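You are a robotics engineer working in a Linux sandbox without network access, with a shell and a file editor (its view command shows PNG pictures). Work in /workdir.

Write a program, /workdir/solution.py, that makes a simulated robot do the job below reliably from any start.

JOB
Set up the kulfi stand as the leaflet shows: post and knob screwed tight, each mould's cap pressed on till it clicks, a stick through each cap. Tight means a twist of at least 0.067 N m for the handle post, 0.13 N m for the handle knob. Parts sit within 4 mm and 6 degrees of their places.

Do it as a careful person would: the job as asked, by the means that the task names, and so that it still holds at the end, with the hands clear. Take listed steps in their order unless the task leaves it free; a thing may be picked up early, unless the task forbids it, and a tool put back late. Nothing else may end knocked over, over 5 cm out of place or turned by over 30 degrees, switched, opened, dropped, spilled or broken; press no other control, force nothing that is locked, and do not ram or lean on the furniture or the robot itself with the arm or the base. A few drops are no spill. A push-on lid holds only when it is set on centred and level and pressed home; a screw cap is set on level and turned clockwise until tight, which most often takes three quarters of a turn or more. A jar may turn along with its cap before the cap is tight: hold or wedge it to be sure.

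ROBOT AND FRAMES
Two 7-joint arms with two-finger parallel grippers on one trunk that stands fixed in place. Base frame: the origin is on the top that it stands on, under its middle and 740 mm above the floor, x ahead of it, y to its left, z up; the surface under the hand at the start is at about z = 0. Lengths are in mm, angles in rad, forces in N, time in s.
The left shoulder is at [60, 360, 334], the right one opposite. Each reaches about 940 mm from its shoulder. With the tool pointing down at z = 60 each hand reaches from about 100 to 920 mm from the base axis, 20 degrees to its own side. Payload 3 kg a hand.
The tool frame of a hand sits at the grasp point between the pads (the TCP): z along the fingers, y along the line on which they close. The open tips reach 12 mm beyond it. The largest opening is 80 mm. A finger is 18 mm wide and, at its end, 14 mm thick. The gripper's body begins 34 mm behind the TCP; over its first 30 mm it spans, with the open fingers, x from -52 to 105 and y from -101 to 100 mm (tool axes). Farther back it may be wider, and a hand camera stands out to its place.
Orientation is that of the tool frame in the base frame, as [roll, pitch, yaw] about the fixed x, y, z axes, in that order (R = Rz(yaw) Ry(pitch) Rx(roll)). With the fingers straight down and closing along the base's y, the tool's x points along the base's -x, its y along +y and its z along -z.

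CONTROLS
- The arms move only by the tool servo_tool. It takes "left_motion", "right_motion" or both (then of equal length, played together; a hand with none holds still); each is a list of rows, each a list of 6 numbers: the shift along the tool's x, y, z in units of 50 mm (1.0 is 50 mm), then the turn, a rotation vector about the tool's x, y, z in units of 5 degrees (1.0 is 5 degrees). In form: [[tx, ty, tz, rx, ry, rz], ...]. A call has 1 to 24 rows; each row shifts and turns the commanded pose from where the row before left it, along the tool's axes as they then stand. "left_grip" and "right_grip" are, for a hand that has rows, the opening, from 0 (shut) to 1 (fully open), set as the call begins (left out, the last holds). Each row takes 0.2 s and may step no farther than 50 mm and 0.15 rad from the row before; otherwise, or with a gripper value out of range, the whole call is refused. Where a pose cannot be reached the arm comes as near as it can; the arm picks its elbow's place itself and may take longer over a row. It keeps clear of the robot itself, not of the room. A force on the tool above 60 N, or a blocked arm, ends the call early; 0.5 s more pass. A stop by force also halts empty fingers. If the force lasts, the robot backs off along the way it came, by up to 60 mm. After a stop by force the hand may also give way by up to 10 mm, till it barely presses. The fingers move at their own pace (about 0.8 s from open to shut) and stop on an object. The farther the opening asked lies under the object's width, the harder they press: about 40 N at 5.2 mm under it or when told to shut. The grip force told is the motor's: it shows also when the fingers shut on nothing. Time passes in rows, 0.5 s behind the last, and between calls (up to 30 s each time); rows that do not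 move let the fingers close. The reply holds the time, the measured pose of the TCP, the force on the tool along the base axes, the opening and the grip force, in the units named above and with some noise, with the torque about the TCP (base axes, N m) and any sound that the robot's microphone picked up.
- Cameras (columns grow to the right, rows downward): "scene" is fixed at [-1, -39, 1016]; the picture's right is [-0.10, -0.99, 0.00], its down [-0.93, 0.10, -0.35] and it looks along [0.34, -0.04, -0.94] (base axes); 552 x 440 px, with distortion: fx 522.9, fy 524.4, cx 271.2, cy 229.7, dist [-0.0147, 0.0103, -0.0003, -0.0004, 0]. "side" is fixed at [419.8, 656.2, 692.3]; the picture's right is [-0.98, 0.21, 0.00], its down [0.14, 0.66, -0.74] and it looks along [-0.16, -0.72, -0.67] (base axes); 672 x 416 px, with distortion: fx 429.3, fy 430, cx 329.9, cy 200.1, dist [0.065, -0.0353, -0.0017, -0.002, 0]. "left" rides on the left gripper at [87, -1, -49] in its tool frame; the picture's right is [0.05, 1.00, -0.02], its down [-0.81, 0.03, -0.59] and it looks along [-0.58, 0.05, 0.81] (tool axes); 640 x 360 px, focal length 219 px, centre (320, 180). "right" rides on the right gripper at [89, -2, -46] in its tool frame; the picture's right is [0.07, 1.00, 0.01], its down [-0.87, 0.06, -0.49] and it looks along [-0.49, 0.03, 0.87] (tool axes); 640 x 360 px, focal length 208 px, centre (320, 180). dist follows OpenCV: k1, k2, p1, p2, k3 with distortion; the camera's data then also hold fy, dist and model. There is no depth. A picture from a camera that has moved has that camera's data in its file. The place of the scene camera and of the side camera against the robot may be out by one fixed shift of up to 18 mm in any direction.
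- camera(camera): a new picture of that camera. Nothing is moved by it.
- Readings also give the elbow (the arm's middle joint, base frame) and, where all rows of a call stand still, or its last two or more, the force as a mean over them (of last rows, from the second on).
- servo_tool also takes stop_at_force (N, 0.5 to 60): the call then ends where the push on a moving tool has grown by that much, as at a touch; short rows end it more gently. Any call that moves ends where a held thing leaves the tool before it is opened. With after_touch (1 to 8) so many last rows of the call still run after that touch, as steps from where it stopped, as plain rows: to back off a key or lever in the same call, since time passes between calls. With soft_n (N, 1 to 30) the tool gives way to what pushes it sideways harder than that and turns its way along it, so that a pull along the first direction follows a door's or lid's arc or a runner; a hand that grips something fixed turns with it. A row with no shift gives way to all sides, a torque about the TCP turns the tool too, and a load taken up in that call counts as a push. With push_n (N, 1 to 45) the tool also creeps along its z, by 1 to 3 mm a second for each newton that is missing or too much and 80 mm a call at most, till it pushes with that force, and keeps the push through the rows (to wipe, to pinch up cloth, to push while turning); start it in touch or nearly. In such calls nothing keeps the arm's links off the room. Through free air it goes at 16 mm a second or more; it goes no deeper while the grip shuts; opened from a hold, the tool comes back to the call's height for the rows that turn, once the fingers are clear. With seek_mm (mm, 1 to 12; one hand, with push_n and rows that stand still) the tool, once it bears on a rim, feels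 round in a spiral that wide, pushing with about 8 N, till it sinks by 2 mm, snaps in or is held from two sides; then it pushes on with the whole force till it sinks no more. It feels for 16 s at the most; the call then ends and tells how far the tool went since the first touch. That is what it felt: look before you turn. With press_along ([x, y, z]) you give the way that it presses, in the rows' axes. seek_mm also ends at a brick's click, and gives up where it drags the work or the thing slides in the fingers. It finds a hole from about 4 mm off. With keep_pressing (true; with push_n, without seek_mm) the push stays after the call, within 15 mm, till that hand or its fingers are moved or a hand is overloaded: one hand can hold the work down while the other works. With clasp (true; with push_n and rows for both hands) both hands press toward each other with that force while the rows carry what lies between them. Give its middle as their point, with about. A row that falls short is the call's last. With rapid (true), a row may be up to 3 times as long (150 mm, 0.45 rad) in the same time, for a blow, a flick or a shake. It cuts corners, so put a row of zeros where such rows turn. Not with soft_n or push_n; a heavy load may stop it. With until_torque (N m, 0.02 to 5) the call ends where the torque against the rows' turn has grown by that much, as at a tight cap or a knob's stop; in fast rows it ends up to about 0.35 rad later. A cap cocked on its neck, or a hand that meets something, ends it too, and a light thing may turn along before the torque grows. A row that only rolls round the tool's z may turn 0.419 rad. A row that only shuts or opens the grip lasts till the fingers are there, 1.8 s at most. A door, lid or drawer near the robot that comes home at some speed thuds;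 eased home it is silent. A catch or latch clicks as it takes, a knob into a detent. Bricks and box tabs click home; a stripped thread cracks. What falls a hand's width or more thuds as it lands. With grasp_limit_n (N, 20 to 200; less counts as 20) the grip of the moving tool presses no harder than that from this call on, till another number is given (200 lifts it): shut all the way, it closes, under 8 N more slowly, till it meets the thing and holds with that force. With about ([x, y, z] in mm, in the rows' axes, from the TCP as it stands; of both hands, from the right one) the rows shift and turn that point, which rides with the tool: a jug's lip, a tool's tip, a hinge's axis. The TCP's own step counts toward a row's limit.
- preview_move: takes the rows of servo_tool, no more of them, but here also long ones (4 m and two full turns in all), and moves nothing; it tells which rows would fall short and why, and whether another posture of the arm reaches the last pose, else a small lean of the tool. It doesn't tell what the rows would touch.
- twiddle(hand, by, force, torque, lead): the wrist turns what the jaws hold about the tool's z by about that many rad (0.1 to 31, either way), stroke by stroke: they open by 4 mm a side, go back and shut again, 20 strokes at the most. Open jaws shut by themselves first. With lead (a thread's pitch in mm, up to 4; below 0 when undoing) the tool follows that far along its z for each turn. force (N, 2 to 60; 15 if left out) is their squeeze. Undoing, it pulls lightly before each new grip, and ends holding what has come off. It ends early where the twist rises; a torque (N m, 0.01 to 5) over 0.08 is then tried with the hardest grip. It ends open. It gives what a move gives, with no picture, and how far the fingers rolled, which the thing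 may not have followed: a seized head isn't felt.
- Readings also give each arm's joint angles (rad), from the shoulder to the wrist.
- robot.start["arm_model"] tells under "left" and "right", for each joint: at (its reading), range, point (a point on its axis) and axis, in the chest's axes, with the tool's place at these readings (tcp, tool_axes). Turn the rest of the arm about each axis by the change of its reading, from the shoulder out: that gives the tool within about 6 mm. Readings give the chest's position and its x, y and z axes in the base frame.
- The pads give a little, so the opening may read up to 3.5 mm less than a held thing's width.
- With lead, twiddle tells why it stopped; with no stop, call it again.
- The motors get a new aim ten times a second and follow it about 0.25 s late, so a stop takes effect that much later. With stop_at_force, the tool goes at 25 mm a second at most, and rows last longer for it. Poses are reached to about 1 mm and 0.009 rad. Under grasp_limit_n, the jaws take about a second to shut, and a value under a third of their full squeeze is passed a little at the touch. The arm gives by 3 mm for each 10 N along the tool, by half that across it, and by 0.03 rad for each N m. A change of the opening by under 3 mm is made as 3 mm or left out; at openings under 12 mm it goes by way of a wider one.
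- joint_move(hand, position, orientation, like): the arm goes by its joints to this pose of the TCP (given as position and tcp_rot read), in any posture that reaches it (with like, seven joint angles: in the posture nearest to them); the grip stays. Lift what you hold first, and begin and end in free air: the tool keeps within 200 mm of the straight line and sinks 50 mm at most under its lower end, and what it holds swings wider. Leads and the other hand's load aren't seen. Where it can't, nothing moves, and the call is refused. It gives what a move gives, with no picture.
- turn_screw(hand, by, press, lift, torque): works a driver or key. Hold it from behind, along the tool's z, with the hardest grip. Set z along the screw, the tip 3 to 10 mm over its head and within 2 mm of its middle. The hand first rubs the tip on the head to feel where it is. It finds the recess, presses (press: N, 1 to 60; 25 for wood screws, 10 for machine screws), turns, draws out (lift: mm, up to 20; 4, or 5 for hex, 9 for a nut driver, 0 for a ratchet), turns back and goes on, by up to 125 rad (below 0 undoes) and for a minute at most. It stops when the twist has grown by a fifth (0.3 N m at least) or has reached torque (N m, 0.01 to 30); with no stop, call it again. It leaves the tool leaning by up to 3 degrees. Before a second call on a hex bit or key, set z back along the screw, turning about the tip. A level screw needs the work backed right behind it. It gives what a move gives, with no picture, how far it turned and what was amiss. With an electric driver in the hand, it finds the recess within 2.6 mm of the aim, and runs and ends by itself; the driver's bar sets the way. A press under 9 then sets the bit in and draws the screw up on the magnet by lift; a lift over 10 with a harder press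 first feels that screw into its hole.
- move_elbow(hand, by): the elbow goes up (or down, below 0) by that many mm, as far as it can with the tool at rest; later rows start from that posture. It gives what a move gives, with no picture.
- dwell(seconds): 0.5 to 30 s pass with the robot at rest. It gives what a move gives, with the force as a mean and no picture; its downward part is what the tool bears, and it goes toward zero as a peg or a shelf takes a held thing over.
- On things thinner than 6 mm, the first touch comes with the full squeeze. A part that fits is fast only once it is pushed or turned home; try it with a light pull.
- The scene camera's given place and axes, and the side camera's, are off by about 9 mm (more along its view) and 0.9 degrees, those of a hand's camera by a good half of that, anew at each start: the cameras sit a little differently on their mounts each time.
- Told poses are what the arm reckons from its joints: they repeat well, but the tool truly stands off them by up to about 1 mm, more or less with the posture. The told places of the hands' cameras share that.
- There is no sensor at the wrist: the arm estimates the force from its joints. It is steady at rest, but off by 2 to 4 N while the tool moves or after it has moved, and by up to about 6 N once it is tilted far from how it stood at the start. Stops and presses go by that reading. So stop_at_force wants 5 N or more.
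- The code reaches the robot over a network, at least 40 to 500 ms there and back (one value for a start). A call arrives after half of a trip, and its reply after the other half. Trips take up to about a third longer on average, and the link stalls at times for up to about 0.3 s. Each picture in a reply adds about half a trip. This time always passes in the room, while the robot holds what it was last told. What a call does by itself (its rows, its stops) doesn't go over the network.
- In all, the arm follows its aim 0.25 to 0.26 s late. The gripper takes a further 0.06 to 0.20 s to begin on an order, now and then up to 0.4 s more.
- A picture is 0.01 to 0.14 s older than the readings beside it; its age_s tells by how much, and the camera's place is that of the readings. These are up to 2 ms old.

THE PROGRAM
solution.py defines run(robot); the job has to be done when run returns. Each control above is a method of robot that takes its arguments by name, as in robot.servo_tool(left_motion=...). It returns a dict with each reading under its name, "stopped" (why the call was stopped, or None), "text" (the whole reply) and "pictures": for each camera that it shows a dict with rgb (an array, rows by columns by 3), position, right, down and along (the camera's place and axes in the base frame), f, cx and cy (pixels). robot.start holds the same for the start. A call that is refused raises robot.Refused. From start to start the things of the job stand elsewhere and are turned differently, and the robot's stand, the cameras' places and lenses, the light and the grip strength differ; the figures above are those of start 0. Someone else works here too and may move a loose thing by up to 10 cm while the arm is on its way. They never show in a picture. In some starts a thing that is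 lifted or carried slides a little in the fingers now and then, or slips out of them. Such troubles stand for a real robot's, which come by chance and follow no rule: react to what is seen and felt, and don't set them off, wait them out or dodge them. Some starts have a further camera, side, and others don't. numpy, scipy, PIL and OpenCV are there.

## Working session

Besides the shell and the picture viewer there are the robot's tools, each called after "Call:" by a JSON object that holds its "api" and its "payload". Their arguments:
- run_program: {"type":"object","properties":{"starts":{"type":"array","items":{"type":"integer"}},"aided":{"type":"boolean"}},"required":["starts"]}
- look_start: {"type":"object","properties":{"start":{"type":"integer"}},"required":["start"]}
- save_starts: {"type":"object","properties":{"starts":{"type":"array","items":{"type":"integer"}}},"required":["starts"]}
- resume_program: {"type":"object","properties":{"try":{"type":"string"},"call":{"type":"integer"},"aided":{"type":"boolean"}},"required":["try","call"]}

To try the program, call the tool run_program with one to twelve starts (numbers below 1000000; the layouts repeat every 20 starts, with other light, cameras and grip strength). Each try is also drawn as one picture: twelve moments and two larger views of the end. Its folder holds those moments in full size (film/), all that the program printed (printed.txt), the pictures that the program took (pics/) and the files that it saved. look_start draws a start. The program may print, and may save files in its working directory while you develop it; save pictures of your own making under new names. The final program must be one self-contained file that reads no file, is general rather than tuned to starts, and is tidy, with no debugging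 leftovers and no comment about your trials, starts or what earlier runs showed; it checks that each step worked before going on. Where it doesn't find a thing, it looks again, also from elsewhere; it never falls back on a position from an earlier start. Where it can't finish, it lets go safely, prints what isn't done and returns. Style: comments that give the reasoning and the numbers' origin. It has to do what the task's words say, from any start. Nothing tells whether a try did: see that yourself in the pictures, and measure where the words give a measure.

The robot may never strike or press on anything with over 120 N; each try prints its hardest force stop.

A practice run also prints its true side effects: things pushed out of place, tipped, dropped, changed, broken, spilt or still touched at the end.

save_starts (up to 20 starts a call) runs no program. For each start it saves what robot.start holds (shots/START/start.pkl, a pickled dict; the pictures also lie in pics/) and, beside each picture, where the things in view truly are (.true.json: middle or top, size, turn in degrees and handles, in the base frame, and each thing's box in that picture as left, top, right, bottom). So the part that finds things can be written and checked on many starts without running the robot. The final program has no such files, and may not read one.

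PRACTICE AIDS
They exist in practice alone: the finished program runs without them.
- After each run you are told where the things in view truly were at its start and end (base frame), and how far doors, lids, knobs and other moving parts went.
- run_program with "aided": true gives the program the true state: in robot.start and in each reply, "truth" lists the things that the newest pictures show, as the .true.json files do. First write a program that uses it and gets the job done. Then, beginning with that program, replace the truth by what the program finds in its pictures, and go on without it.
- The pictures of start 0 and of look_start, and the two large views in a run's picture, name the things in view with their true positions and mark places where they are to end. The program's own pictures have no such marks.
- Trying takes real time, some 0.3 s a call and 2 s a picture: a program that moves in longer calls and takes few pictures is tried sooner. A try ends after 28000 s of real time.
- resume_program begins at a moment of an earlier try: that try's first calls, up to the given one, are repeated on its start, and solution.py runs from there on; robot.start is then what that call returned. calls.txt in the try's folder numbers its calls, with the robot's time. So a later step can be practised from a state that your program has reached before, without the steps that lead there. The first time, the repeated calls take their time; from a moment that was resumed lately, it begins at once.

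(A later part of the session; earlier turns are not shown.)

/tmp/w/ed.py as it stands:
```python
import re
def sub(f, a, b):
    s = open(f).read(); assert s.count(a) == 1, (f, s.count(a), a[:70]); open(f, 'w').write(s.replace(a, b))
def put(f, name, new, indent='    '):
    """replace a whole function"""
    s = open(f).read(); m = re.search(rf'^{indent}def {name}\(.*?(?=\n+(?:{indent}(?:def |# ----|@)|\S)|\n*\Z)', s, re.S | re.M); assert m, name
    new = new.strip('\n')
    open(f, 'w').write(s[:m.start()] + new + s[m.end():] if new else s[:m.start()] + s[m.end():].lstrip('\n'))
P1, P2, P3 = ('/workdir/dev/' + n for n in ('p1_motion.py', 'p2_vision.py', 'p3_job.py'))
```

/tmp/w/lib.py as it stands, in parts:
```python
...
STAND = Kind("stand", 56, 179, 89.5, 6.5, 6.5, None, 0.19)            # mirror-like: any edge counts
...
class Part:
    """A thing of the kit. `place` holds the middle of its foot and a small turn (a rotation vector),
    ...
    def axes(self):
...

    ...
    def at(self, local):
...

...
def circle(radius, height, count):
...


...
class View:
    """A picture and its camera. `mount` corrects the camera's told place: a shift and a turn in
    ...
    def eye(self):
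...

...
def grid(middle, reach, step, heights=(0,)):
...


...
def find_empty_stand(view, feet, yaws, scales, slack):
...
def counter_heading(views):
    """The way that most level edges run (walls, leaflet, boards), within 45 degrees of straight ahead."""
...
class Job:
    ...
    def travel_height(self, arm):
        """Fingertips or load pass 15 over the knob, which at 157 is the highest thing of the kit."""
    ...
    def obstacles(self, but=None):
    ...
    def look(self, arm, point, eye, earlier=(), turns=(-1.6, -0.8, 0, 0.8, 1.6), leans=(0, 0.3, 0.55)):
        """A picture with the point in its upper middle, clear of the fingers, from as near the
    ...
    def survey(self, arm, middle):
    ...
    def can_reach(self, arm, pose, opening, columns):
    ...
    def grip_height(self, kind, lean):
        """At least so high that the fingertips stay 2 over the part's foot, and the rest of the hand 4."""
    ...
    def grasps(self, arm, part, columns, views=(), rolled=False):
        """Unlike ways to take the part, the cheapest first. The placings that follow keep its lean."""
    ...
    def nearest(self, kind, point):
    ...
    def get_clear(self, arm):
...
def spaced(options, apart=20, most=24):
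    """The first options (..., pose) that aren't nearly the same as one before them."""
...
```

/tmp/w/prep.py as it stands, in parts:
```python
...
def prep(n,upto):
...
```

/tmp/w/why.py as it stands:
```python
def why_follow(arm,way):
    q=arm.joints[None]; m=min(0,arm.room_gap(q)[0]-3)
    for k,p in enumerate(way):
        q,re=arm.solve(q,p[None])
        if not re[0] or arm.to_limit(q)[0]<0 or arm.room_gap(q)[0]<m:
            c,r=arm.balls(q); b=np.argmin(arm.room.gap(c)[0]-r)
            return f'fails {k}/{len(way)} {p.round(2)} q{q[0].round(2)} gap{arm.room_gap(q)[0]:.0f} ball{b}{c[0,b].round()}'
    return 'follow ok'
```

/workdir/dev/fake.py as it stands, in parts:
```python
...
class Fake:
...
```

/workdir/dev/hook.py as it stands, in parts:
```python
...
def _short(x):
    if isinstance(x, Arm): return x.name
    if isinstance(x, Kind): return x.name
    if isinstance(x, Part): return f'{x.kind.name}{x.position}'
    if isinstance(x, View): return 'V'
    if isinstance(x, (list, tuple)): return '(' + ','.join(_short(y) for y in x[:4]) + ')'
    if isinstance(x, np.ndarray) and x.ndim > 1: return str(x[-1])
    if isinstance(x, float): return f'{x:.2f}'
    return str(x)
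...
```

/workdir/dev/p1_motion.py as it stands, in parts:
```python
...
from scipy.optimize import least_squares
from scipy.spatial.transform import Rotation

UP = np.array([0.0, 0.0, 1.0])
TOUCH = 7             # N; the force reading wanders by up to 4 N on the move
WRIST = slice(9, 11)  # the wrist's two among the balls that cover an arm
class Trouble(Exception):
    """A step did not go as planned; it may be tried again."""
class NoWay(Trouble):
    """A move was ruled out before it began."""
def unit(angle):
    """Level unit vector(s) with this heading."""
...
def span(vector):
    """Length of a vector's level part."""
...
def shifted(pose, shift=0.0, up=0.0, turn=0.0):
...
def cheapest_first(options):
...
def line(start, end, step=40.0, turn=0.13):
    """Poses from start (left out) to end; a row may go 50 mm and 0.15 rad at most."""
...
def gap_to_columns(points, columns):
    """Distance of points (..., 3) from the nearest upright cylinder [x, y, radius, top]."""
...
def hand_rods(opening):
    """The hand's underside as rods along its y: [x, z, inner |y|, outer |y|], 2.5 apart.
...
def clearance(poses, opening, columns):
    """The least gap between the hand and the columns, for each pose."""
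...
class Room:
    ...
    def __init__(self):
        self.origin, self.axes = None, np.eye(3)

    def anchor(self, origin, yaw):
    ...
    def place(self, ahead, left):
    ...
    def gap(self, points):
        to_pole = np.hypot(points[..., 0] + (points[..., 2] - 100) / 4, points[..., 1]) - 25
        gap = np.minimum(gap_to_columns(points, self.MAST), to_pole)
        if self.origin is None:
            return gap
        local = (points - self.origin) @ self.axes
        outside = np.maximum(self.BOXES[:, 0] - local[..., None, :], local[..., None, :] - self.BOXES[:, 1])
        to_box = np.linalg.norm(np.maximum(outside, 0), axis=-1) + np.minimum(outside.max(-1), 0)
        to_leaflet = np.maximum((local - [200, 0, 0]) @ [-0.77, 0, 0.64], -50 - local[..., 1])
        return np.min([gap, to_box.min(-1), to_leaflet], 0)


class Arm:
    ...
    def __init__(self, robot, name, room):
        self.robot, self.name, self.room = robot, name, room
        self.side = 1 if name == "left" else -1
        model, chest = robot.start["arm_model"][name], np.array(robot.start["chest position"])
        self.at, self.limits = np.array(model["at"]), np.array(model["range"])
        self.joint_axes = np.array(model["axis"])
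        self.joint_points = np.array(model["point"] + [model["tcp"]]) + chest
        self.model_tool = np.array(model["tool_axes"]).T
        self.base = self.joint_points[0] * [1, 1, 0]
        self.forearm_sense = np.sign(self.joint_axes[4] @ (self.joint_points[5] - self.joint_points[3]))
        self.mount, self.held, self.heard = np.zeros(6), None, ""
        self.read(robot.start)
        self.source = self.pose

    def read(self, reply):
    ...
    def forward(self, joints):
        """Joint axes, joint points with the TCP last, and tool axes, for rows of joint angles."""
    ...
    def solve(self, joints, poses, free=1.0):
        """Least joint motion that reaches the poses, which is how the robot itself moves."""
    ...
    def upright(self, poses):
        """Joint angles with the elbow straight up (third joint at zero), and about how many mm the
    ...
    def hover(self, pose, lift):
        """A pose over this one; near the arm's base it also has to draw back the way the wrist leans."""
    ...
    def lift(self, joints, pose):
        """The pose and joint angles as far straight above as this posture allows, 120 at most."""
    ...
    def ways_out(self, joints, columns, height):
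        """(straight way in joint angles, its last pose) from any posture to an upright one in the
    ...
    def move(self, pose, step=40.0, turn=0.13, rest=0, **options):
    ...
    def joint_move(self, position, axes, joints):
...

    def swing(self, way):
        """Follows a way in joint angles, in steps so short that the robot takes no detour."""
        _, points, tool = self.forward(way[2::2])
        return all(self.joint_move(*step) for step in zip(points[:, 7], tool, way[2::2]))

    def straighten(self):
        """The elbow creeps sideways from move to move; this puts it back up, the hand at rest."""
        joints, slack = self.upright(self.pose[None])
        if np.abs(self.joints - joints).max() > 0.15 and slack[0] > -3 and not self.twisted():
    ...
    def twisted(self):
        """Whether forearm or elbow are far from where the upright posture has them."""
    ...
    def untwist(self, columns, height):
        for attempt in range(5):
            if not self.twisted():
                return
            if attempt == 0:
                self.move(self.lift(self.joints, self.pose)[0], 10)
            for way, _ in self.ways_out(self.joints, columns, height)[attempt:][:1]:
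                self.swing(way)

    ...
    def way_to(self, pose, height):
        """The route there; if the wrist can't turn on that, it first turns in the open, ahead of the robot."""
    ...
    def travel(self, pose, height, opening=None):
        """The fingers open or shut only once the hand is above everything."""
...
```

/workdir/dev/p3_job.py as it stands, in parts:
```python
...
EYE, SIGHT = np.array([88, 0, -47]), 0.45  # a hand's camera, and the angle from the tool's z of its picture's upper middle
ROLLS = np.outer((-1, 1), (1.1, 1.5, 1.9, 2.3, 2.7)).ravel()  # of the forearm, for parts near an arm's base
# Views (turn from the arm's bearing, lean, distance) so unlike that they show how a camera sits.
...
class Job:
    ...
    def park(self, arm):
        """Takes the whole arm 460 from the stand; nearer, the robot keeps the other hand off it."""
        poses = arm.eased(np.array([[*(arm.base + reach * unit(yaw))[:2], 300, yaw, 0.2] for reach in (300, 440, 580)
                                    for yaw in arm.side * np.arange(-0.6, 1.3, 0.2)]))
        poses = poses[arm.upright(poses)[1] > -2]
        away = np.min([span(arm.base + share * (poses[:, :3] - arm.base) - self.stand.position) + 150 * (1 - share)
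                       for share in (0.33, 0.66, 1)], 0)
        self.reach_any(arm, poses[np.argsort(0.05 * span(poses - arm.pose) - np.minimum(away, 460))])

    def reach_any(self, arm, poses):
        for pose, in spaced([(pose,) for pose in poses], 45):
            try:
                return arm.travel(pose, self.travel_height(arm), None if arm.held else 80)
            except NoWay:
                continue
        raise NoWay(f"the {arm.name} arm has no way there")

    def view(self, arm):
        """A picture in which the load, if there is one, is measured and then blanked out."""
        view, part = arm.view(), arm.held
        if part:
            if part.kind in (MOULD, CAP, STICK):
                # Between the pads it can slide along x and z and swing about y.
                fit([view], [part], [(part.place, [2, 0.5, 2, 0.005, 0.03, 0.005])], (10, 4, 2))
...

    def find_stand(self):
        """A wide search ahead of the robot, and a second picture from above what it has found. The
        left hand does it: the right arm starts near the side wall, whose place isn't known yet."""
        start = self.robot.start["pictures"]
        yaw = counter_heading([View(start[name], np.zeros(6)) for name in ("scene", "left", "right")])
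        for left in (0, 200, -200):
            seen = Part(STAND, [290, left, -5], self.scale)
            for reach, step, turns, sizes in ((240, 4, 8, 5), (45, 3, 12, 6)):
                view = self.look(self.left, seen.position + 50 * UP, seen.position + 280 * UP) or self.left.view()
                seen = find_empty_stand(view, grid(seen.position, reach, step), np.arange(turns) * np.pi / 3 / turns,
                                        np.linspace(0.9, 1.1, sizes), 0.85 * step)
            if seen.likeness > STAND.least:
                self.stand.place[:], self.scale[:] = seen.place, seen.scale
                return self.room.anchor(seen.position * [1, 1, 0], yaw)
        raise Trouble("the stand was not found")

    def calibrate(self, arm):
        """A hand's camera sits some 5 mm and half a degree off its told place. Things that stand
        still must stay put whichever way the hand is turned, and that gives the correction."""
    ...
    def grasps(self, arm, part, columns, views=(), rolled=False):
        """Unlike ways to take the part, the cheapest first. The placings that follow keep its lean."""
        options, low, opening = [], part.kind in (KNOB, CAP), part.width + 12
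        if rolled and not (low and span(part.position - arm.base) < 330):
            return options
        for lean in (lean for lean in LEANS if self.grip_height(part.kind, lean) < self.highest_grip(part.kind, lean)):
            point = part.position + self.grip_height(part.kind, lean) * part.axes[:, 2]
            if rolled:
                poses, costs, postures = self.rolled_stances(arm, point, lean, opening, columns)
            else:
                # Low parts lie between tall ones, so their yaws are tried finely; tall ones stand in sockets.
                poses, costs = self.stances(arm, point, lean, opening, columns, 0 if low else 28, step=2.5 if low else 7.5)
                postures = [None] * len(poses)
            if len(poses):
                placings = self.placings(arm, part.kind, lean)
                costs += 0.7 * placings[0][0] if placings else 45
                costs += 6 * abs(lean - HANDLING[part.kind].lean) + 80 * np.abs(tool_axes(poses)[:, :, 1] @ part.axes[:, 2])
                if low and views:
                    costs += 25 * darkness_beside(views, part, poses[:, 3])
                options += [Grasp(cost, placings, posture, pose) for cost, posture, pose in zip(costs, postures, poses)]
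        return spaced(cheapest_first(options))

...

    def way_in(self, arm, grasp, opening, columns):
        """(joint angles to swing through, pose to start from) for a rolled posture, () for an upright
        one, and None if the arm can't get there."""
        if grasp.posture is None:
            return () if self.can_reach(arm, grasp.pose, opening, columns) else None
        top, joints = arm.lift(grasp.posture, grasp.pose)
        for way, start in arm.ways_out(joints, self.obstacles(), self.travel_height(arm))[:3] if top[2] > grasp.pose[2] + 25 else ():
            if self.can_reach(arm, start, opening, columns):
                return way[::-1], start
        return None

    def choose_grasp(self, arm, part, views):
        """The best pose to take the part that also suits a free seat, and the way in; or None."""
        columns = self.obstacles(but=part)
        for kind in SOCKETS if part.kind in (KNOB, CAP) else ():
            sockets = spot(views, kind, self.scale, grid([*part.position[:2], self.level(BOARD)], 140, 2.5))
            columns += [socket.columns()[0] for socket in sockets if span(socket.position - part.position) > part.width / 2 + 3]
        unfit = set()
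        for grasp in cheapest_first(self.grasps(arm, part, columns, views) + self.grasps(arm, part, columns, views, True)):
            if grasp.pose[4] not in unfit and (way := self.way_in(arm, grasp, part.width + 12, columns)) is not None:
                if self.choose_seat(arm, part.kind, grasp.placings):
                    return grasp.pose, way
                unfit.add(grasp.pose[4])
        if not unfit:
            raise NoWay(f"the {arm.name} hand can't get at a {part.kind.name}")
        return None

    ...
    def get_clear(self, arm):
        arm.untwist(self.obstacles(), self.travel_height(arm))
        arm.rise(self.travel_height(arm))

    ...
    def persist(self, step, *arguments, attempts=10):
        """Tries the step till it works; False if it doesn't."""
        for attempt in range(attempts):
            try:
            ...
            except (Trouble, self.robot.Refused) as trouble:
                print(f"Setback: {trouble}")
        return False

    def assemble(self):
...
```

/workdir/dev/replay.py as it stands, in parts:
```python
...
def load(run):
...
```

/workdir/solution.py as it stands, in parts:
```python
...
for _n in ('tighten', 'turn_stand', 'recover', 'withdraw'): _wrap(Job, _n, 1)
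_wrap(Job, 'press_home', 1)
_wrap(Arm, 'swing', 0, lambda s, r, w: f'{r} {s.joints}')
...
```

View /workdir/shots/11/pics/000_scene.png

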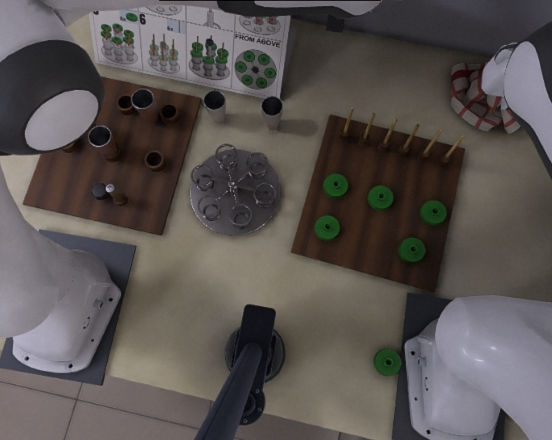

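View /workdir/shots/15/pics/000_scene.png

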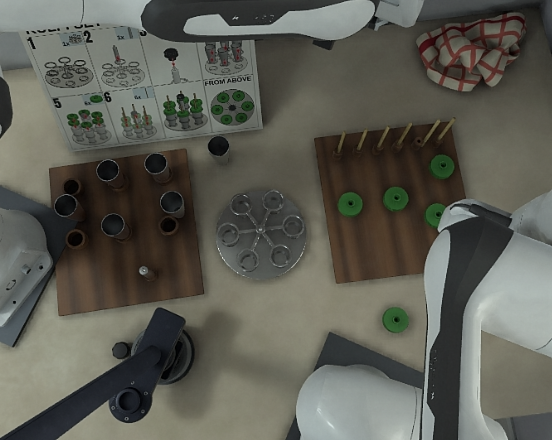

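```bash
cd /tmp/w; cat > t.py <<'E'
exec(open('prep.py').read().split("if __name__=='__main__':\n  for n,kind")[0])
for n,kind,xy in ((11,M.CAP,(25,-233)),(15,M.KNOB,(-26,73))):
    j=prep(n,kind); p=j.nearest(kind,np.r_[xy,0]); p.place[2]=j.counter; cols=j.obstacles(p); op=p.width+12
    print(n,'clearance by lean/yaw')
    for lean in M.LEANS:
        P=np.array([[*(p.position+j.grip_height(kind,lean)*M.UP),y,lean] for y in np.radians(range(-180,180,10))])
        c=M.clearance(P,op,cols); print(f'{lean:5.2f}',''.join('.' if x<0 else str(min(9,int(x))) for x in c),end=' ')
        for arm in j.arms:
            s=np.max([arm.upright(M.shifted(P,turn=t))[1] for t in (0,2*np.pi,-2*np.pi)],0); print(''.join('.' if x<-30 else '-' if x<0 else str(min(9,int(x))) for x in s),end=' ')
        print()
    for arm in j.arms:
        for g in j.grasps(arm,p,cols,rolled=1)[:12]:
            top,q=arm.lift(g.posture,g.pose); W=arm.ways_out(q,j.obstacles(),j.travel_height(arm))
            print(arm.name,f'{g.cost:.0f}',g.pose[3:],g.posture,round(top[2]-g.pose[2]),len(W),[j.can_reach(arm,w[1],op,cols) for w in W[:3]])
E
python3 t.py | cut -c1-160
```

```text
11 clearance by lean/yaw
-0.45 ......1999999993.................... .........-..-....................... .................................... 
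-0.30 .......21244212..................... ........------...................... .................................... 
-0.15 .................................... .........-----...................... .................................... 
 0.00 .................................... .................................... .................................... 
 0.10 .................................... .................................... .................................... 
 0.20 .................................... .................................... .................................... 
 0.30 .................................... .................................... .................................... 
 0.45 .................................... .................................... .................................... 
 0.60 .................................... .................................... .................................... 
 0.70 ........................3........3.. .................................... -....................--------------- 
 0.80 ........................4766997664.. .................................-.. ---................-------2---420--- 
 0.90 ........................49999999940. ................................-... ----..............----179--..--99982 
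 1.00 ........................49999999940. .................................... 7----............----6997--...--9999 
right 31 [1.22 0.8 ] [-0.11  1.02  0.97  2.87 -1.1   1.15  1.02] 40 0 []
right 34 [-0.61 -0.45] [ 2.21  0.58  0.06  2.68  2.7  -0.35  0.19] 50 0 []
right 34 [1.13 0.9 ] [-0.23  1.19  0.96  2.82 -1.1   1.31  1.07] 80 0 []
right 35 [2.09 0.8 ] [ 0.48  0.85  1.    2.84 -1.1   1.24  0.68] 80 0 []
right 37 [-1.31 -0.3 ] [ 1.53  0.51  0.55  2.83  2.3  -0.26  1.07] 40 0 []
right 38 [ 5.67 -0.45] [ 2.63  0.65 -0.57  2.68 -2.7  -0.35 -0.89] 30 0 []
right 38 [2.53 0.8 ] [ 0.87  0.63  0.91  2.88 -1.1   1.12  0.49] 30 1 [np.False_]
right 38 [ 4.28 -0.45] [ 1.71  0.6  -0.37  2.75 -2.3  -0.41 -0.65] 30 0 []
right 41 [1.48 0.8 ] [ 0.05  1.01  1.    2.85 -1.1   1.22  0.93] 70 0 []
right 42 [ 4.97 -0.3 ] [ 2.4   0.57 -0.81  2.92 -1.9  -0.36 -1.5 ] 40 0 []
right 45 [ 4.28 -0.3 ] [ 1.5   0.46 -0.19  2.86 -2.3  -0.18 -0.68] 90 0 []
right 47 [ 5.67 -0.3 ] [ 2.45  0.51 -0.5   2.78 -2.7  -0.18 -1.  ] 30 0 []
15 clearance by lean/yaw
-0.45 ........3896........................ .................................... ......-----......................... 
-0.30 .........1.......................... .................................... .................................... 
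-0.15 .................................... .......-----........................ .................................... 
 0.00 .................................... ........---......................... .................................... 
 0.10 .................................... .................................... .................................... 
 0.20 .................................... .................................... .................................... 
 0.30 .................................... .................................... .................................... 
 0.45 .................................... .................................... .................................... 
 0.60 .................................... .................................... .......................-............ 
 0.70 .................................... .................................... .......................------....... 
 0.80 ..........................16423..... ...............................-.... .......................-....-....... 
 0.90 ..........................17999..... ..............................---... .......................-....-....... 
 1.00 ..........................179990.... ..............................---... ......................-.....-....... 
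left 29 [-7.68 -0.45] [ 2.25  0.33 -0.32  2.73 -2.7   0.32 -3.02] 20 0 []
left 31 [-4.45  1.  ] [ 2.14  0.4   0.08  2.92 -2.3   1.14  0.13] 10 5 [np.False_, np.False_, np.False_]
left 33 [-4.36  0.9 ] [ 1.57  0.42  0.5   2.91 -2.3   1.14 -0.03] 20 4 [np.False_, np.False_, np.False_]
left 34 [-4.1  1. ] [ 1.96  0.43  0.29  2.83 -1.9   1.14  0.06] 60 8 [np.False_, False, np.False_]
left 43 [-4.1  0.9] [ 2.57  0.41 -0.32  2.81 -1.9   0.8   0.12] 60 8 [np.False_, np.False_, np.False_]
```

```bash
cd /tmp/w; cat > t.py <<'E'
exec(open('prep.py').read().split("if __name__=='__main__':\n  for n,kind")[0])
def why(j,arm,pose,op,cols):
    h=arm.hover(pose,30); way=np.r_[arm.way_to(h,j.travel_height(arm)),M.line(h,pose,12)]; c=M.clearance(way,op,cols)
    return f'{pose} clear {c.min():.0f} at {way[c.argmin()].round(1)} '+why_follow(arm,way)
for n,kind,xy in ((11,M.CAP,(25,-233)),(15,M.KNOB,(-26,73))):
    j=prep(n,kind); p=j.nearest(kind,np.r_[xy,0]); p.place[2]=j.counter; cols=j.obstacles(p); op=p.width+12
    arm=j.right if n==11 else j.left
    v=j.survey(arm,p.position); print(len(v),[w.eye for w in v],arm.pose)
    for g in (j.grasps(arm,p,cols)+j.grasps(arm,p,cols,rolled=1))[:7]:
        if g.posture is None: print(why(j,arm,g.pose,op,cols)); continue
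        top,q=arm.lift(g.posture,g.pose); W=arm.ways_out(q,j.obstacles(),j.travel_height(arm))
        for w in W[:2]: print(' R',why(j,arm,w[1],op,cols))
E
python3 t.py | sed 's/  */ /g' | cut -c1-230
```

```text
2 [array([ 42.93, -60.55, 290. ]), array([ 99.41, -118.21, 290. ])] [107.52 -68.41 203.93 1.41 0.55]
[ 24.66 -233.5 14.01 2.19 0.9 ] clear -24 at [ 15.5 -3.1 184.8 2.1 0.9] fails 24/43 [ 67.91 -156.73 184.81 1.88 0.9 ] q[ 1.55 -0.18 0.13 2.74 -0.14 1.46 -0.13] gap-2 ball9[ 11. 22. 334.]
[ 24.66 -233.5 14.01 2.41 0.9 ] clear -24 at [ 53.6 -1.7 184.8 2.1 0.9] fails 23/45 [ 85.77 -140.06 184.81 2.02 0.9 ] q[ 1.55 -0.15 0.14 2.72 -0.25 1.45 -0.2 ] gap-7 ball9[ 4. 29. 334.]
[ 24.66 -233.5 14.01 1.14 0.9 ] clear -13 at [ 5.9 -166.1 149.6 1.1 0.9] follow ok
[ 24.66 -233.5 12.5 2.1 0.8 ] clear 7 at [ 24.7 -233.5 42.5 2.1 0.8] fails 25/36 [ 52.4 -164.75 184.81 1.87 0.8 ] q[ 1.57 -0.28 0.15 2.81 -0.08 1.4 -0.12] gap-11 ball9[ 1. -0. 352.]
[ 24.66 -233.5 12.5 2.45 0.8 ] clear -24 at [ 50.1 -3.4 184.8 2.1 0.8] fails 25/48 [ 67.12 -119.64 184.81 2.06 0.8 ] q[ 1.57 -0.17 0.16 2.71 -0.22 1.38 -0.21] gap-16 ball9[-14. 32. 352.]
[ 24.66 -233.5 12.5 1.23 0.8 ] clear -9 at [ 21.8 -151.8 149.2 1.2 0.8] follow ok
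[ 24.66 -233.5 12.5 1.45 0.8 ] clear 6 at [ 24.7 -233.5 42.5 1.4 0.8] fails 28/36 [ 3.18 -156.44 184.81 1.45 0.8 ] q[ 1.56 -0.24 0.14 2.78 0.2 1.4 0.11] gap-1 ball6[-34. -69. 396.]
3 [array([-133.2 , 96.08, 290. ]), array([-115.95, -2.49, 290. ]), array([-17.43, 96.18, 290. ])] [-65.41 111.79 203.93 -3.46 0.55]
 R [-316.46 113.56 196.05 -5.56 0. ] clear -11 at [ 16. 21.4 197.4 -3.5 0.4] fails 2/58 [-44.25 62.41 201.47 -3.47 0.5 ] q[ 2.28 -0.42 -0.17 2.87 -0.71 0.95 -0.84] gap-2 ball11[-97. 4. 258.]
 R [-216.07 179.31 196.05 -3.31 0. ] clear 58 at [-65.4 111.8 203.9 -3.5 0.6] follow ok
 R [-316.41 113.5 196.05 -5.56 0. ] clear -11 at [ 16. 21.4 197.4 -3.5 0.4] fails 2/58 [-44.25 62.41 201.47 -3.47 0.5 ] q[ 2.28 -0.42 -0.17 2.87 -0.71 0.95 -0.84] gap-2 ball11[-97. 4. 258.]
 R [-216.04 179.26 196.05 -4.06 0. ] clear 58 at [-65.4 111.8 203.9 -3.5 0.6] follow ok
 R [-316.46 113.57 196.05 -5.56 0. ] clear -11 at [ 16. 21.4 197.4 -3.5 0.4] fails 2/58 [-44.25 62.41 201.47 -3.47 0.5 ] q[ 2.28 -0.42 -0.17 2.87 -0.71 0.95 -0.84] gap-2 ball11[-97. 4. 258.]
 R [-316.46 113.57 196.05 -4.81 0. ] clear -9 at [ 18.6 41.2 197.4 -3.3 0.4] fails 2/58 [-17.88 106.94 200.65 -3.38 0.49] q[ 2.27 -0.61 -0.17 3.01 -0.67 1.02 -0.81] gap-9 ball11[-65. 44. 258.]
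 R [-316.41 113.5 196.05 -5.56 0. ] clear -11 at [ 16. 21.4 197.4 -3.5 0.4] fails 2/58 [-44.25 62.41 201.47 -3.47 0.5 ] q[ 2.28 -0.42 -0.17 2.87 -0.71 0.95 -0.84] gap-2 ball11[-97. 4. 258.]
 R [-216.04 179.26 196.05 -4.06 0.5 ] clear 58 at [-65.4 111.8 203.9 -3.5 0.6] follow ok
```

```bash
cd /workdir/dev; cat > /tmp/w/t.py <<'E'
import sys; sys.path.insert(0,'/workdir/dev')
import replay,re,collections
c=collections.Counter(); ex={}; jm=collections.Counter()
for n in (40,41,42,43,44,48,49,50,66):
    for name,k,d in replay.load(f'032_start{n}')[1:]:
        if name=='preview_move' and not isinstance(d,str) and 'short' in d['text']:
            key=tuple(x for x in d if x not in('text','stopped','pictures','truth')); c[key]+=1; ex[key]=d['text']
        if name=='joint_move': jm[d[:150] if isinstance(d,str) else 'ok']+=1
for k in c: print(c[k],k,'\n   ',ex[k][-520:])
print(jm)
E
python3 /tmp/w/t.py; grep -h -i "posture" ../runs/0[23]*/printed.txt ../runs/0[23]*/log.txt 2>/dev/null | sed 's/[-0-9.]\+/N/g' | grep -o -i ".\{40\}posture.\{100\}" | sort | uniq -c | sort -rn | head -5
```

```text
32 ('left hand would fall short',) 
    left hand would fall short: row 13 (row 13: the arm would meet the robot's body; short by 28.0 mm and 0.0 rad; no clear posture reaches the last pose from here)
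2 ('right hand would fall short',) 
    right hand would fall short: row 10, 11, 12 (row 10: the arm would meet the robot's body; short by 9.0 mm and 0.0 rad; no clear posture reaches the last pose from here; it does with the tool turned by [-0.175, -0.07, 0.192] rad about the base axes)
Counter({'ok': 628, 'it found no way there; nothing moved': 108})
     10 body; short by N mm and N rad; no clear posture reaches the last pose from here; it does with the tool turned by [N, N, N] rad about the base axes)
      8 der); short by N mm and N rad; no clear posture reaches the last pose from here; it does with the tool turned by [N, N, N] rad about the base axes)
```

```bash
cd /workdir/dev; cat > /tmp/w/t.py <<'E'
import sys; sys.path.insert(0,'/workdir/dev')
import replay,numpy as np
np.set_printoptions(precision=2,suppress=True,linewidth=200)
ok=[]
for n in (40,41,42,43,44,48,49,50,66):
    last=None; i=0; c=0
    for name,k,d in replay.load(f'032_start{n}'):
        if name=='joint_move':
            h=k['hand']; q=np.array(last[h+'_joint angles']); dq=np.abs(q-k['like']).max(); o='left' if h=='right' else 'right'
            if isinstance(d,str):
                c+=1
                if c in(1,4,12): print(n,i,h[0],f'{dq:.2f}',q,np.array(k['position']).round(),'other',np.array(last[o+'_position']).round())
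            else: ok.append((dq,d['clock']-last['clock'],np.abs(np.array(d[h+'_joint angles'])-k['like']).max()))
        if not isinstance(d,str):
            i+=1
            if 'left_joint angles' in d: last=d
    if c: print(n,'refused',c)
print(np.percentile(ok,[5,50,95,100],axis=0))
E
python3 /tmp/w/t.py
```

```text
41 749 r 2.61 [ 1.19  0.25 -1.65  2.47 -2.57 -0.57 -0.73] [ 400. -456.  192.] other [500. 360. 299.]
41 749 r 2.61 [ 1.19  0.25 -1.65  2.47 -2.57 -0.57 -0.73] [ 400. -456.  192.] other [500. 360. 299.]
41 749 r 2.61 [ 1.19  0.25 -1.65  2.47 -2.57 -0.57 -0.73] [ 400. -456.  192.] other [500. 360. 299.]
41 refused 47
43 290 l 0.20 [ 1.12  0.94  0.2   0.92 -0.14  1.84  0.06] [ 287. -262.  204.] other [ 181. -677.  299.]
43 305 l 0.89 [ 0.64  0.94  0.89  1.3  -0.61  2.03  0.15] [ 284. -160.  206.] other [ 181. -677.  299.]
43 738 r 2.90 [ 1.11  0.08 -1.79  2.44 -2.85 -0.43 -0.36] [ 371. -565.  195.] other [355. 300. 301.]
43 refused 54
44 581 r 0.64 [ 0.8   0.75  0.58  1.46 -0.82  0.52 -2.52] [315. 408. 265.] other [222. 612. 300.]
44 refused 2
48 269 r 0.53 [ 1.11  0.11  0.53  2.21 -0.06  1.13  0.04] [ 29. 114. 219.] other [360. 360. 300.]
48 refused 2
49 858 r 0.32 [ 1.02  0.48  0.32  1.81 -0.24  1.63 -0.06] [215. 103. 184.] other [310. 529. 299.]
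49 refused 3
[[0.17 1.2  0.  ]
 [0.31 1.75 0.02]
 [0.69 3.8  0.24]
 [2.32 7.   0.83]]
```

```bash
cd /tmp/w; cat > e3.py <<'E'
from ed import *
put(P1, 'ways_out', '''
    def way_out(self, joints, columns, height):
        """A way in joint angles from any posture to an upright one in the open ahead, and its last
        pose; or None. It is found by growing a tree of short, clear steps toward random aims."""
        poses = np.array([[*(self.base + reach * unit(bearing) + (height + 20) * UP), bearing + turn, lean]
                          for reach in (330, 450) for bearing in self.side * np.array([-0.9, -0.45, 0])
                          for turn in np.arange(-3, 3.1, 0.75) for lean in (0, 0.5)])
        goals, slack = self.upright(poses)
        poses, goals = poses[slack > 5], goals[slack > 5]
        hand = np.array([[x, side * y, z] for x, z, inner, outer in hand_rods(62)[::7] for side in (-1, 1)
                         for y in np.linspace(inner, outer, int(outer - inner) // 20 + 2)])
        if self.held:
            hand = np.r_[hand, (self.held.at(circle(self.held.kind.width / 2, 0, 8)[0]) - self.position) @ self.axes]
        origin = self.forward(joints[None])[1][0, 7]

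        def margins(postures):
            """The hand has to keep 8 from things, and to gain height as it goes."""
            _, points, tool = self.forward(postures)
            corners = points[:, 7:] + hand @ tool.swapaxes(1, 2)
            return np.stack([gap_to_columns(corners, columns).min(1) - 8, self.slack(postures),
                             corners[..., 2].min(1) - 40 - np.minimum(0.4 * span(points[:, 7] - origin), 110)], 1)

        least = np.minimum(margins(joints[None]) - 2, 0)

        def clear(starts, ends):
            ways = np.linspace(starts, ends, int(np.abs(ends - starts).max() / 0.05) + 2)[1:]
            return (margins(ways.reshape(-1, 7)) > least).reshape(len(ways), -1, 3).all((0, 2))

        tree, parents = joints[None], [0]
        for _ in range(70):
            aims = goals[CHANCE.integers(len(goals), size=32)]
            aims[8:] += (joints - aims[8:]) * CHANCE.random((24, 1)) + CHANCE.normal(0, 0.6, (24, 7))
            near = cdist(aims, tree).argmin(1)
            steps = aims - tree[near]
            steps /= np.maximum(np.linalg.norm(steps, axis=1) / CHANCE.uniform(0.05, 0.4, 32), 1)[:, None]
            good = clear(tree[near], tree[near] + steps)
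            tree, parents = np.r_[tree, (tree[near] + steps)[good]], parents + list(near[good])
            distances = cdist(tree, goals)
            node, goal = np.unravel_index(distances.argmin(), distances.shape)
            if clear(tree[node], goals[goal]):
                way = [goals[goal]]
                while node:
                    if not clear(way[0], tree[parents[node]]):
                        way.insert(0, tree[node])
                    node = parents[node]
                return np.array([joints, *way]), poses[goal]
        return None
''')
sub(P1, "from scipy.spatial.transform", "from scipy.spatial.distance import cdist\nfrom scipy.spatial.transform")
sub(P1, "TOUCH = 7 ", "CHANCE = np.random.default_rng(0)\nTOUCH = 7 ")
put(P1, 'swing', '''
    def swing(self, way):
        """Follows a way in joint angles, in steps so short that the robot takes no detour."""
        steps = np.concatenate([np.linspace(a, b, int(np.abs(b - a).max() / 0.3) + 2)[1:] for a, b in zip(way, way[1:])])
        _, points, tool = self.forward(steps)
        self.cornered = True
        return all(self.joint_move(*step) for step in zip(points[:, 7], tool, steps))
''')
put(P1, 'untwist', '''
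    def break_out(self, columns, height):
        """Brings a cornered or twisted arm back to where the plain routes work."""
        if self.cornered or self.twisted():
            self.move(self.lift(self.joints, self.pose)[0], 10)
            for _ in range(5):
                found = self.way_out(self.joints, columns, height)
                if found and self.swing(found[0]):
                    self.cornered = False
                    return
''')
sub(P1, 'self.mount, self.held, self.heard = np.zeros(6), None, ""', 'self.mount, self.held, self.cornered, self.heard = np.zeros(6), None, False, ""')
sub(P3, "arm.untwist(", "arm.break_out(")
sub(P3, "ROLLS = np.outer((-1, 1), (1.1, 1.5, 1.9, 2.3, 2.7)).ravel()  # of the forearm, for parts near an arm's base", "ROLLS = np.linspace(-2.7, 2.7, 15)  # of the forearm, for parts in tight places")
sub(P3, "        if rolled and not (low and span(part.position - arm.base) < 330):\n", "        if rolled and not low:\n")
put(P3, 'way_in', '''
    def way_in(self, arm, grasp, opening, columns):
        """(joint angles to swing through, pose to start from) for a rolled posture, () for an upright
        one, and None if the arm can't get there."""
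        if grasp.posture is None:
            return () if self.can_reach(arm, grasp.pose, opening, columns) else None
        top, joints = arm.lift(grasp.posture, grasp.pose, columns, opening)
        found = top[2] > grasp.pose[2] + 25 and arm.way_out(joints, self.obstacles(), self.travel_height(arm))
        return (found[0][::-1], found[1]) if found and self.can_reach(arm, found[1], opening, columns) else None
''')
put(P1, 'lift', '''
    def lift(self, joints, pose, columns, opening):
        """The pose and joint angles as far straight above as this posture allows, 120 at most."""
        for _ in range(12):
            higher, reached = self.solve(joints[None], shifted(pose, up=10)[None])
            before, after = np.minimum(self.slack(np.r_[[joints], higher]), clearance([pose, shifted(pose, up=10)], opening, columns))
            if not reached[0] or after < min(before - 0.5, 3) or np.abs(higher - joints).max() > 0.12:
                break
            pose, joints = shifted(pose, up=10), higher[0]
        return pose, joints
''')
sub(P1, "self.lift(self.joints, self.pose)[0]", "self.lift(self.joints, self.pose, columns, self.opening)[0]")
sub(P3, '''        for grasp in cheapest_first(self.grasps(arm, part, columns, views) + self.grasps(arm, part, columns, views, True)):
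''', '''        for grasp in candidates():
''')
sub(P3, '''        unfit = set()
''', '''
        def candidates():
            upright = self.grasps(arm, part, columns, views)
            easy = [grasp for grasp in upright if grasp.cost < 30]
            yield from easy
            yield from cheapest_first(upright[len(easy):] + self.grasps(arm, part, columns, views, rolled=True))

        unfit = set()
''')
E
python3 e3.py && /workdir/dev/build; cat > t.py <<'E'
exec(open('prep.py').read().split("if __name__=='__main__':\n  for n,kind")[0])
for n,kind,xy in ((11,M.CAP,(25,-233)),(15,M.KNOB,(-26,73)),(11,M.KNOB,(246,348))):
    j=prep(n,kind); p=j.nearest(kind,np.r_[xy,0]); p.place[2]=j.counter; cols=j.obstacles(p); op=p.width+12
    for arm in j.arms:
        t=time.time(); G=j.grasps(arm,p,cols,rolled=1); print(n,arm.name,len(G),round(time.time()-t,1))
        for g in G[:6 if xy[0]<100 else 2]:
            t=time.time(); top,q=arm.lift(g.posture,g.pose,cols,op); W=arm.way_out(q,j.obstacles(),j.travel_height(arm))
            print(f'  {g.cost:.0f}',g.pose[3:],g.posture,f'sl{arm.slack(g.posture[None])[0]:.0f}',round(top[2]-g.pose[2]),W and (len(W[0]),np.abs(np.diff(W[0],axis=0)).max(1).sum().round(1)),round(time.time()-t,1))
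E
python3 t.py | sed 's/np.float64//' | cut -c1-160
```

```text
1551 /tmp/w/lib.py
11 left 3 0.4
  41 [-1.05 -0.45] [ 1.89  0.71 -0.34  2.07 -1.16  0.04  1.77] sl7 30 (4, (1.7)) 1.0
  42 [-1.48 -0.45] [ 1.94  0.78 -0.48  2.07 -1.16 -0.28  1.38] sl5 120 (3, (1.0)) 0.3
  48 [-1.31 -0.3 ] [ 1.3   0.71  0.24  2.06 -1.16  0.22  1.27] sl8 120 (3, (0.9)) 0.4
11 right 24 0.8
  27 [2.36 0.9 ] [ 1.93  0.36  0.1   2.88 -0.39  0.82  0.09] sl22 40 None 14.2
  31 [1.22 0.8 ] [-0.18  1.1   0.98  2.87 -1.16  1.23  1.05] sl21 40 (4, (2.1)) 9.5
  33 [2.18 0.8 ] [ 1.01  0.47  0.72  2.89 -0.77  0.89  0.41] sl18 20 None 13.9
  34 [-0.61 -0.45] [ 2.21  0.58  0.06  2.68  2.7  -0.35  0.19] sl14 50 None 14.9
  34 [1.13 0.9 ] [-0.29  1.28  0.97  2.81 -1.16  1.41  1.11] sl12 50 (6, (2.0)) 7.8
  36 [2.09 0.9 ] [ 0.88  0.6   0.79  2.82 -0.77  1.05  0.48] sl3 20 None 13.9
15 left 5 0.3
  29 [-7.68 -0.45] [ 2.25  0.33 -0.32  2.73 -2.7   0.32 -3.02] sl10 10 None 14.2
  30 [-4.19  1.  ] [ 2.66  0.44 -0.32  2.83 -1.93  0.9   0.17] sl12 50 (6, (2.5)) 8.0
  32 [-4.45  1.  ] [ 2.01  0.4   0.18  2.93 -2.31  1.18  0.1 ] sl8 0 None 13.0
  33 [-4.36  0.9 ] [ 1.46  0.45  0.58  2.92 -2.31  1.18 -0.06] sl6 10 None 14.3
  43 [-4.1  0.9] [ 2.22  0.38  0.    2.82 -1.93  0.92  0.07] sl1 60 None 13.9
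15 right 3 0.2
  28 [2.01 1.  ] [ 2.51  1.07 -0.75  1.73  0.39  1.61 -0.51] sl17 50 (6, (2.5)) 3.6
  33 [2.09 0.9 ] [ 2.57  1.02 -0.77  1.84  0.39  1.46 -0.56] sl6 60 (7, (2.4)) 3.9
  34 [1.83 0.9 ] [ 2.69  1.28 -1.04  1.76  0.77  1.72 -0.62] sl3 80 (7, (2.6)) 9.7
11 left 24 0.4
  20 [-5.76  0.  ] [-0.14  0.32 -0.    2.82 -2.7  -0.   -3.2 ] sl23 30 (3, (1.8)) 0.8
  20 [0.52 0.  ] [ 0.26  0.32  0.    2.82  2.7  -0.   -1.91] sl23 30 (3, (2.7)) 2.8
11 right 4 0.3
  21 [ 2.62 -0.15] [ 0.73  1.21  0.78  1.33 -0.77  0.89 -1.  ] sl24 120 (3, (1.2)) 0.7
  26 [2.62 0.  ] [ 0.68  1.35  1.01  1.26 -1.16  1.13 -0.84] sl10 120 (3, (1.2)) 0.8
```

```bash
cd /tmp/w; sed -i "s/^_wrap(Job, 'press_home', 1)/_wrap(Job, 'press_home', 1)\n_wrap(Arm, 'way_out', 0, lambda s, r, *a: f'{s.name} {r and len(r[0])}')/" /workdir/dev/hooks.txt; sed -i "s/    if isinstance(x, (list, tuple)): return/    if isinstance(x, list) and len(x) > 8: return '..'\n&/" /workdir/dev/hook.py; /workdir/dev/build; (timeout 570 python3 plan3.py 11 > a.txt 2>&1 &  timeout 570 python3 plan3.py 15 3 > b.txt 2>&1; wait); cat a.txt b.txt | cut -c1-700
```

```text
1551 /tmp/w/lib.py
11 104 post l 0.7 g10/51 v32; Tl4.7; ROLLED knob [246. 348.] [ 0.11  0.2  -0.25  2.85 -2.67 -0.11 -3.22] 0.11; knob l 0.0 g9/10 v32; Tl4.7; ROLLED cap [  25. -234.] [ 1.72  0.14  0.29  2.94 -0.27  0.98  0.02] 0.27; cap r 0.9 g16/5 v22
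15 117 post l 0.7 g9/49 v32; Tl4.7; !the left hand can't get at a knob ['choose_grasp']28; !the left arm has no way there ['survey', 'look_round']28; !the left hand can't get at a knob ['choose_grasp']28
3 61 post l 0.0 g31/58 v32; Tl4.7; knob l 0.7 g12/11 v32; Tl4.7
```

```bash
cd /tmp/w; cat > e4.py <<'E'
from ed import *
put(P3, 'reach_any', '''
    def reach_any(self, arm, poses):
        """Goes to the first of the poses that it can; if none will do from here, from the open."""
        for again in (False, True) if len(poses) else ():
            if again:
                arm.cornered = True
                self.get_clear(arm)
            for pose, in spaced([(pose,) for pose in poses], 45):
                try:
                    return arm.travel(pose, self.travel_height(arm), None if arm.held else 80)
                except NoWay:
                    continue
        raise NoWay(f"the {arm.name} arm has no way there")
''')
sub(P3, '''                print(f"Setback: {trouble}")
''', '''                print(f"Setback: {trouble}")
                self.working.cornered |= isinstance(trouble, NoWay)
''')
E
python3 e4.py; /workdir/dev/build; timeout 570 python3 plan3.py 15 | cut -c1-700
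```

```text
1557 /tmp/w/lib.py
15 110 post l 0.7 g9/49 v32; Tl4.7; !the left hand can't get at a knob ['choose_grasp']28; ROLLED knob [-26.  73.] [ 2.55  0.97 -0.8   1.77  0.34  1.67 -0.52] 0.26; knob r 1.0 g12/11 v32; Tr4.7
```

```bash
cd /tmp/w; cat > e5.py <<'E'
from ed import *
put(P3, 'find_stand', '''
    def find_stand(self):
        """A wide search ahead of the robot, and a second picture from above what it has found. The
        left hand does it: the right arm starts near the side wall, whose place isn't known yet."""
        start = self.robot.start["pictures"]
        yaw = counter_heading([View(start[name], np.zeros(6)) for name in ("scene", "left", "right")])
        self.room.anchor(np.array([260.0, 0, 0]), yaw)
        for left in (0, 200, -200):
            seen = Part(STAND, [290, left, -5], self.scale)
            for reach, step, turns, sizes in ((240, 4, 8, 5), (45, 3, 12, 6)):
                view = self.look(self.left, seen.position + 50 * UP, seen.position + 280 * UP) or self.left.view()
                seen = find_empty_stand(view, grid(seen.position, reach, step), np.arange(turns) * np.pi / 3 / turns,
                                        np.linspace(0.9, 1.1, sizes), 0.85 * step)
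            if seen.likeness > STAND.least and self.room.gap(seen.position) > 0:
                self.stand.place[:], self.scale[:] = seen.place, seen.scale
                return self.room.anchor(seen.position * [1, 1, 0], yaw)
        raise Trouble("the stand was not found")
''')
sub(P1, '''        if self.origin is None:
            return gap
''', '')
sub(P1, "self.origin, self.axes = None, np.eye(3)", "self.origin, self.axes = np.zeros(3), np.eye(3)")
E
python3 e5.py; /workdir/dev/build; cat > t.py <<'E'
from plan import *
import glob
class Done(BaseException): pass
def fe(*a): raise Done
M.find_empty_stand=fe
for n in list(range(20))+list(range(100,140)):
    j=M.Job(fake.Fake(n,M)); p0=j.left.pose; calls=[]; pl=j.left.play; j.left.play=lambda P,*a,**k:(calls.append(P),pl(P,*a,**k))[1]
    try: j.find_stand()
    except Done: pass
    except M.Trouble as e: print(n,e)
    P=np.concatenate(calls); eye=j.left.position+j.left.axes@M.EYE
    if M.span(eye-[290,0,0])>35 or len(P)>22 or P[:,0].max()>p0[0]+5: print(n,p0,eye,len(calls),len(P),P[:,0].max())
E
python3 t.py
```

```text
1556 /tmp/w/lib.py
```

```bash
cd /workdir; dev/build; grep -n "260.0" solution.py; ls runs | tail -3
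```

```text
1556 /tmp/w/lib.py
920:        self.room.anchor(np.array([260.0, 0, 0]), yaw)
032_start52
032_start53
032_start66
```

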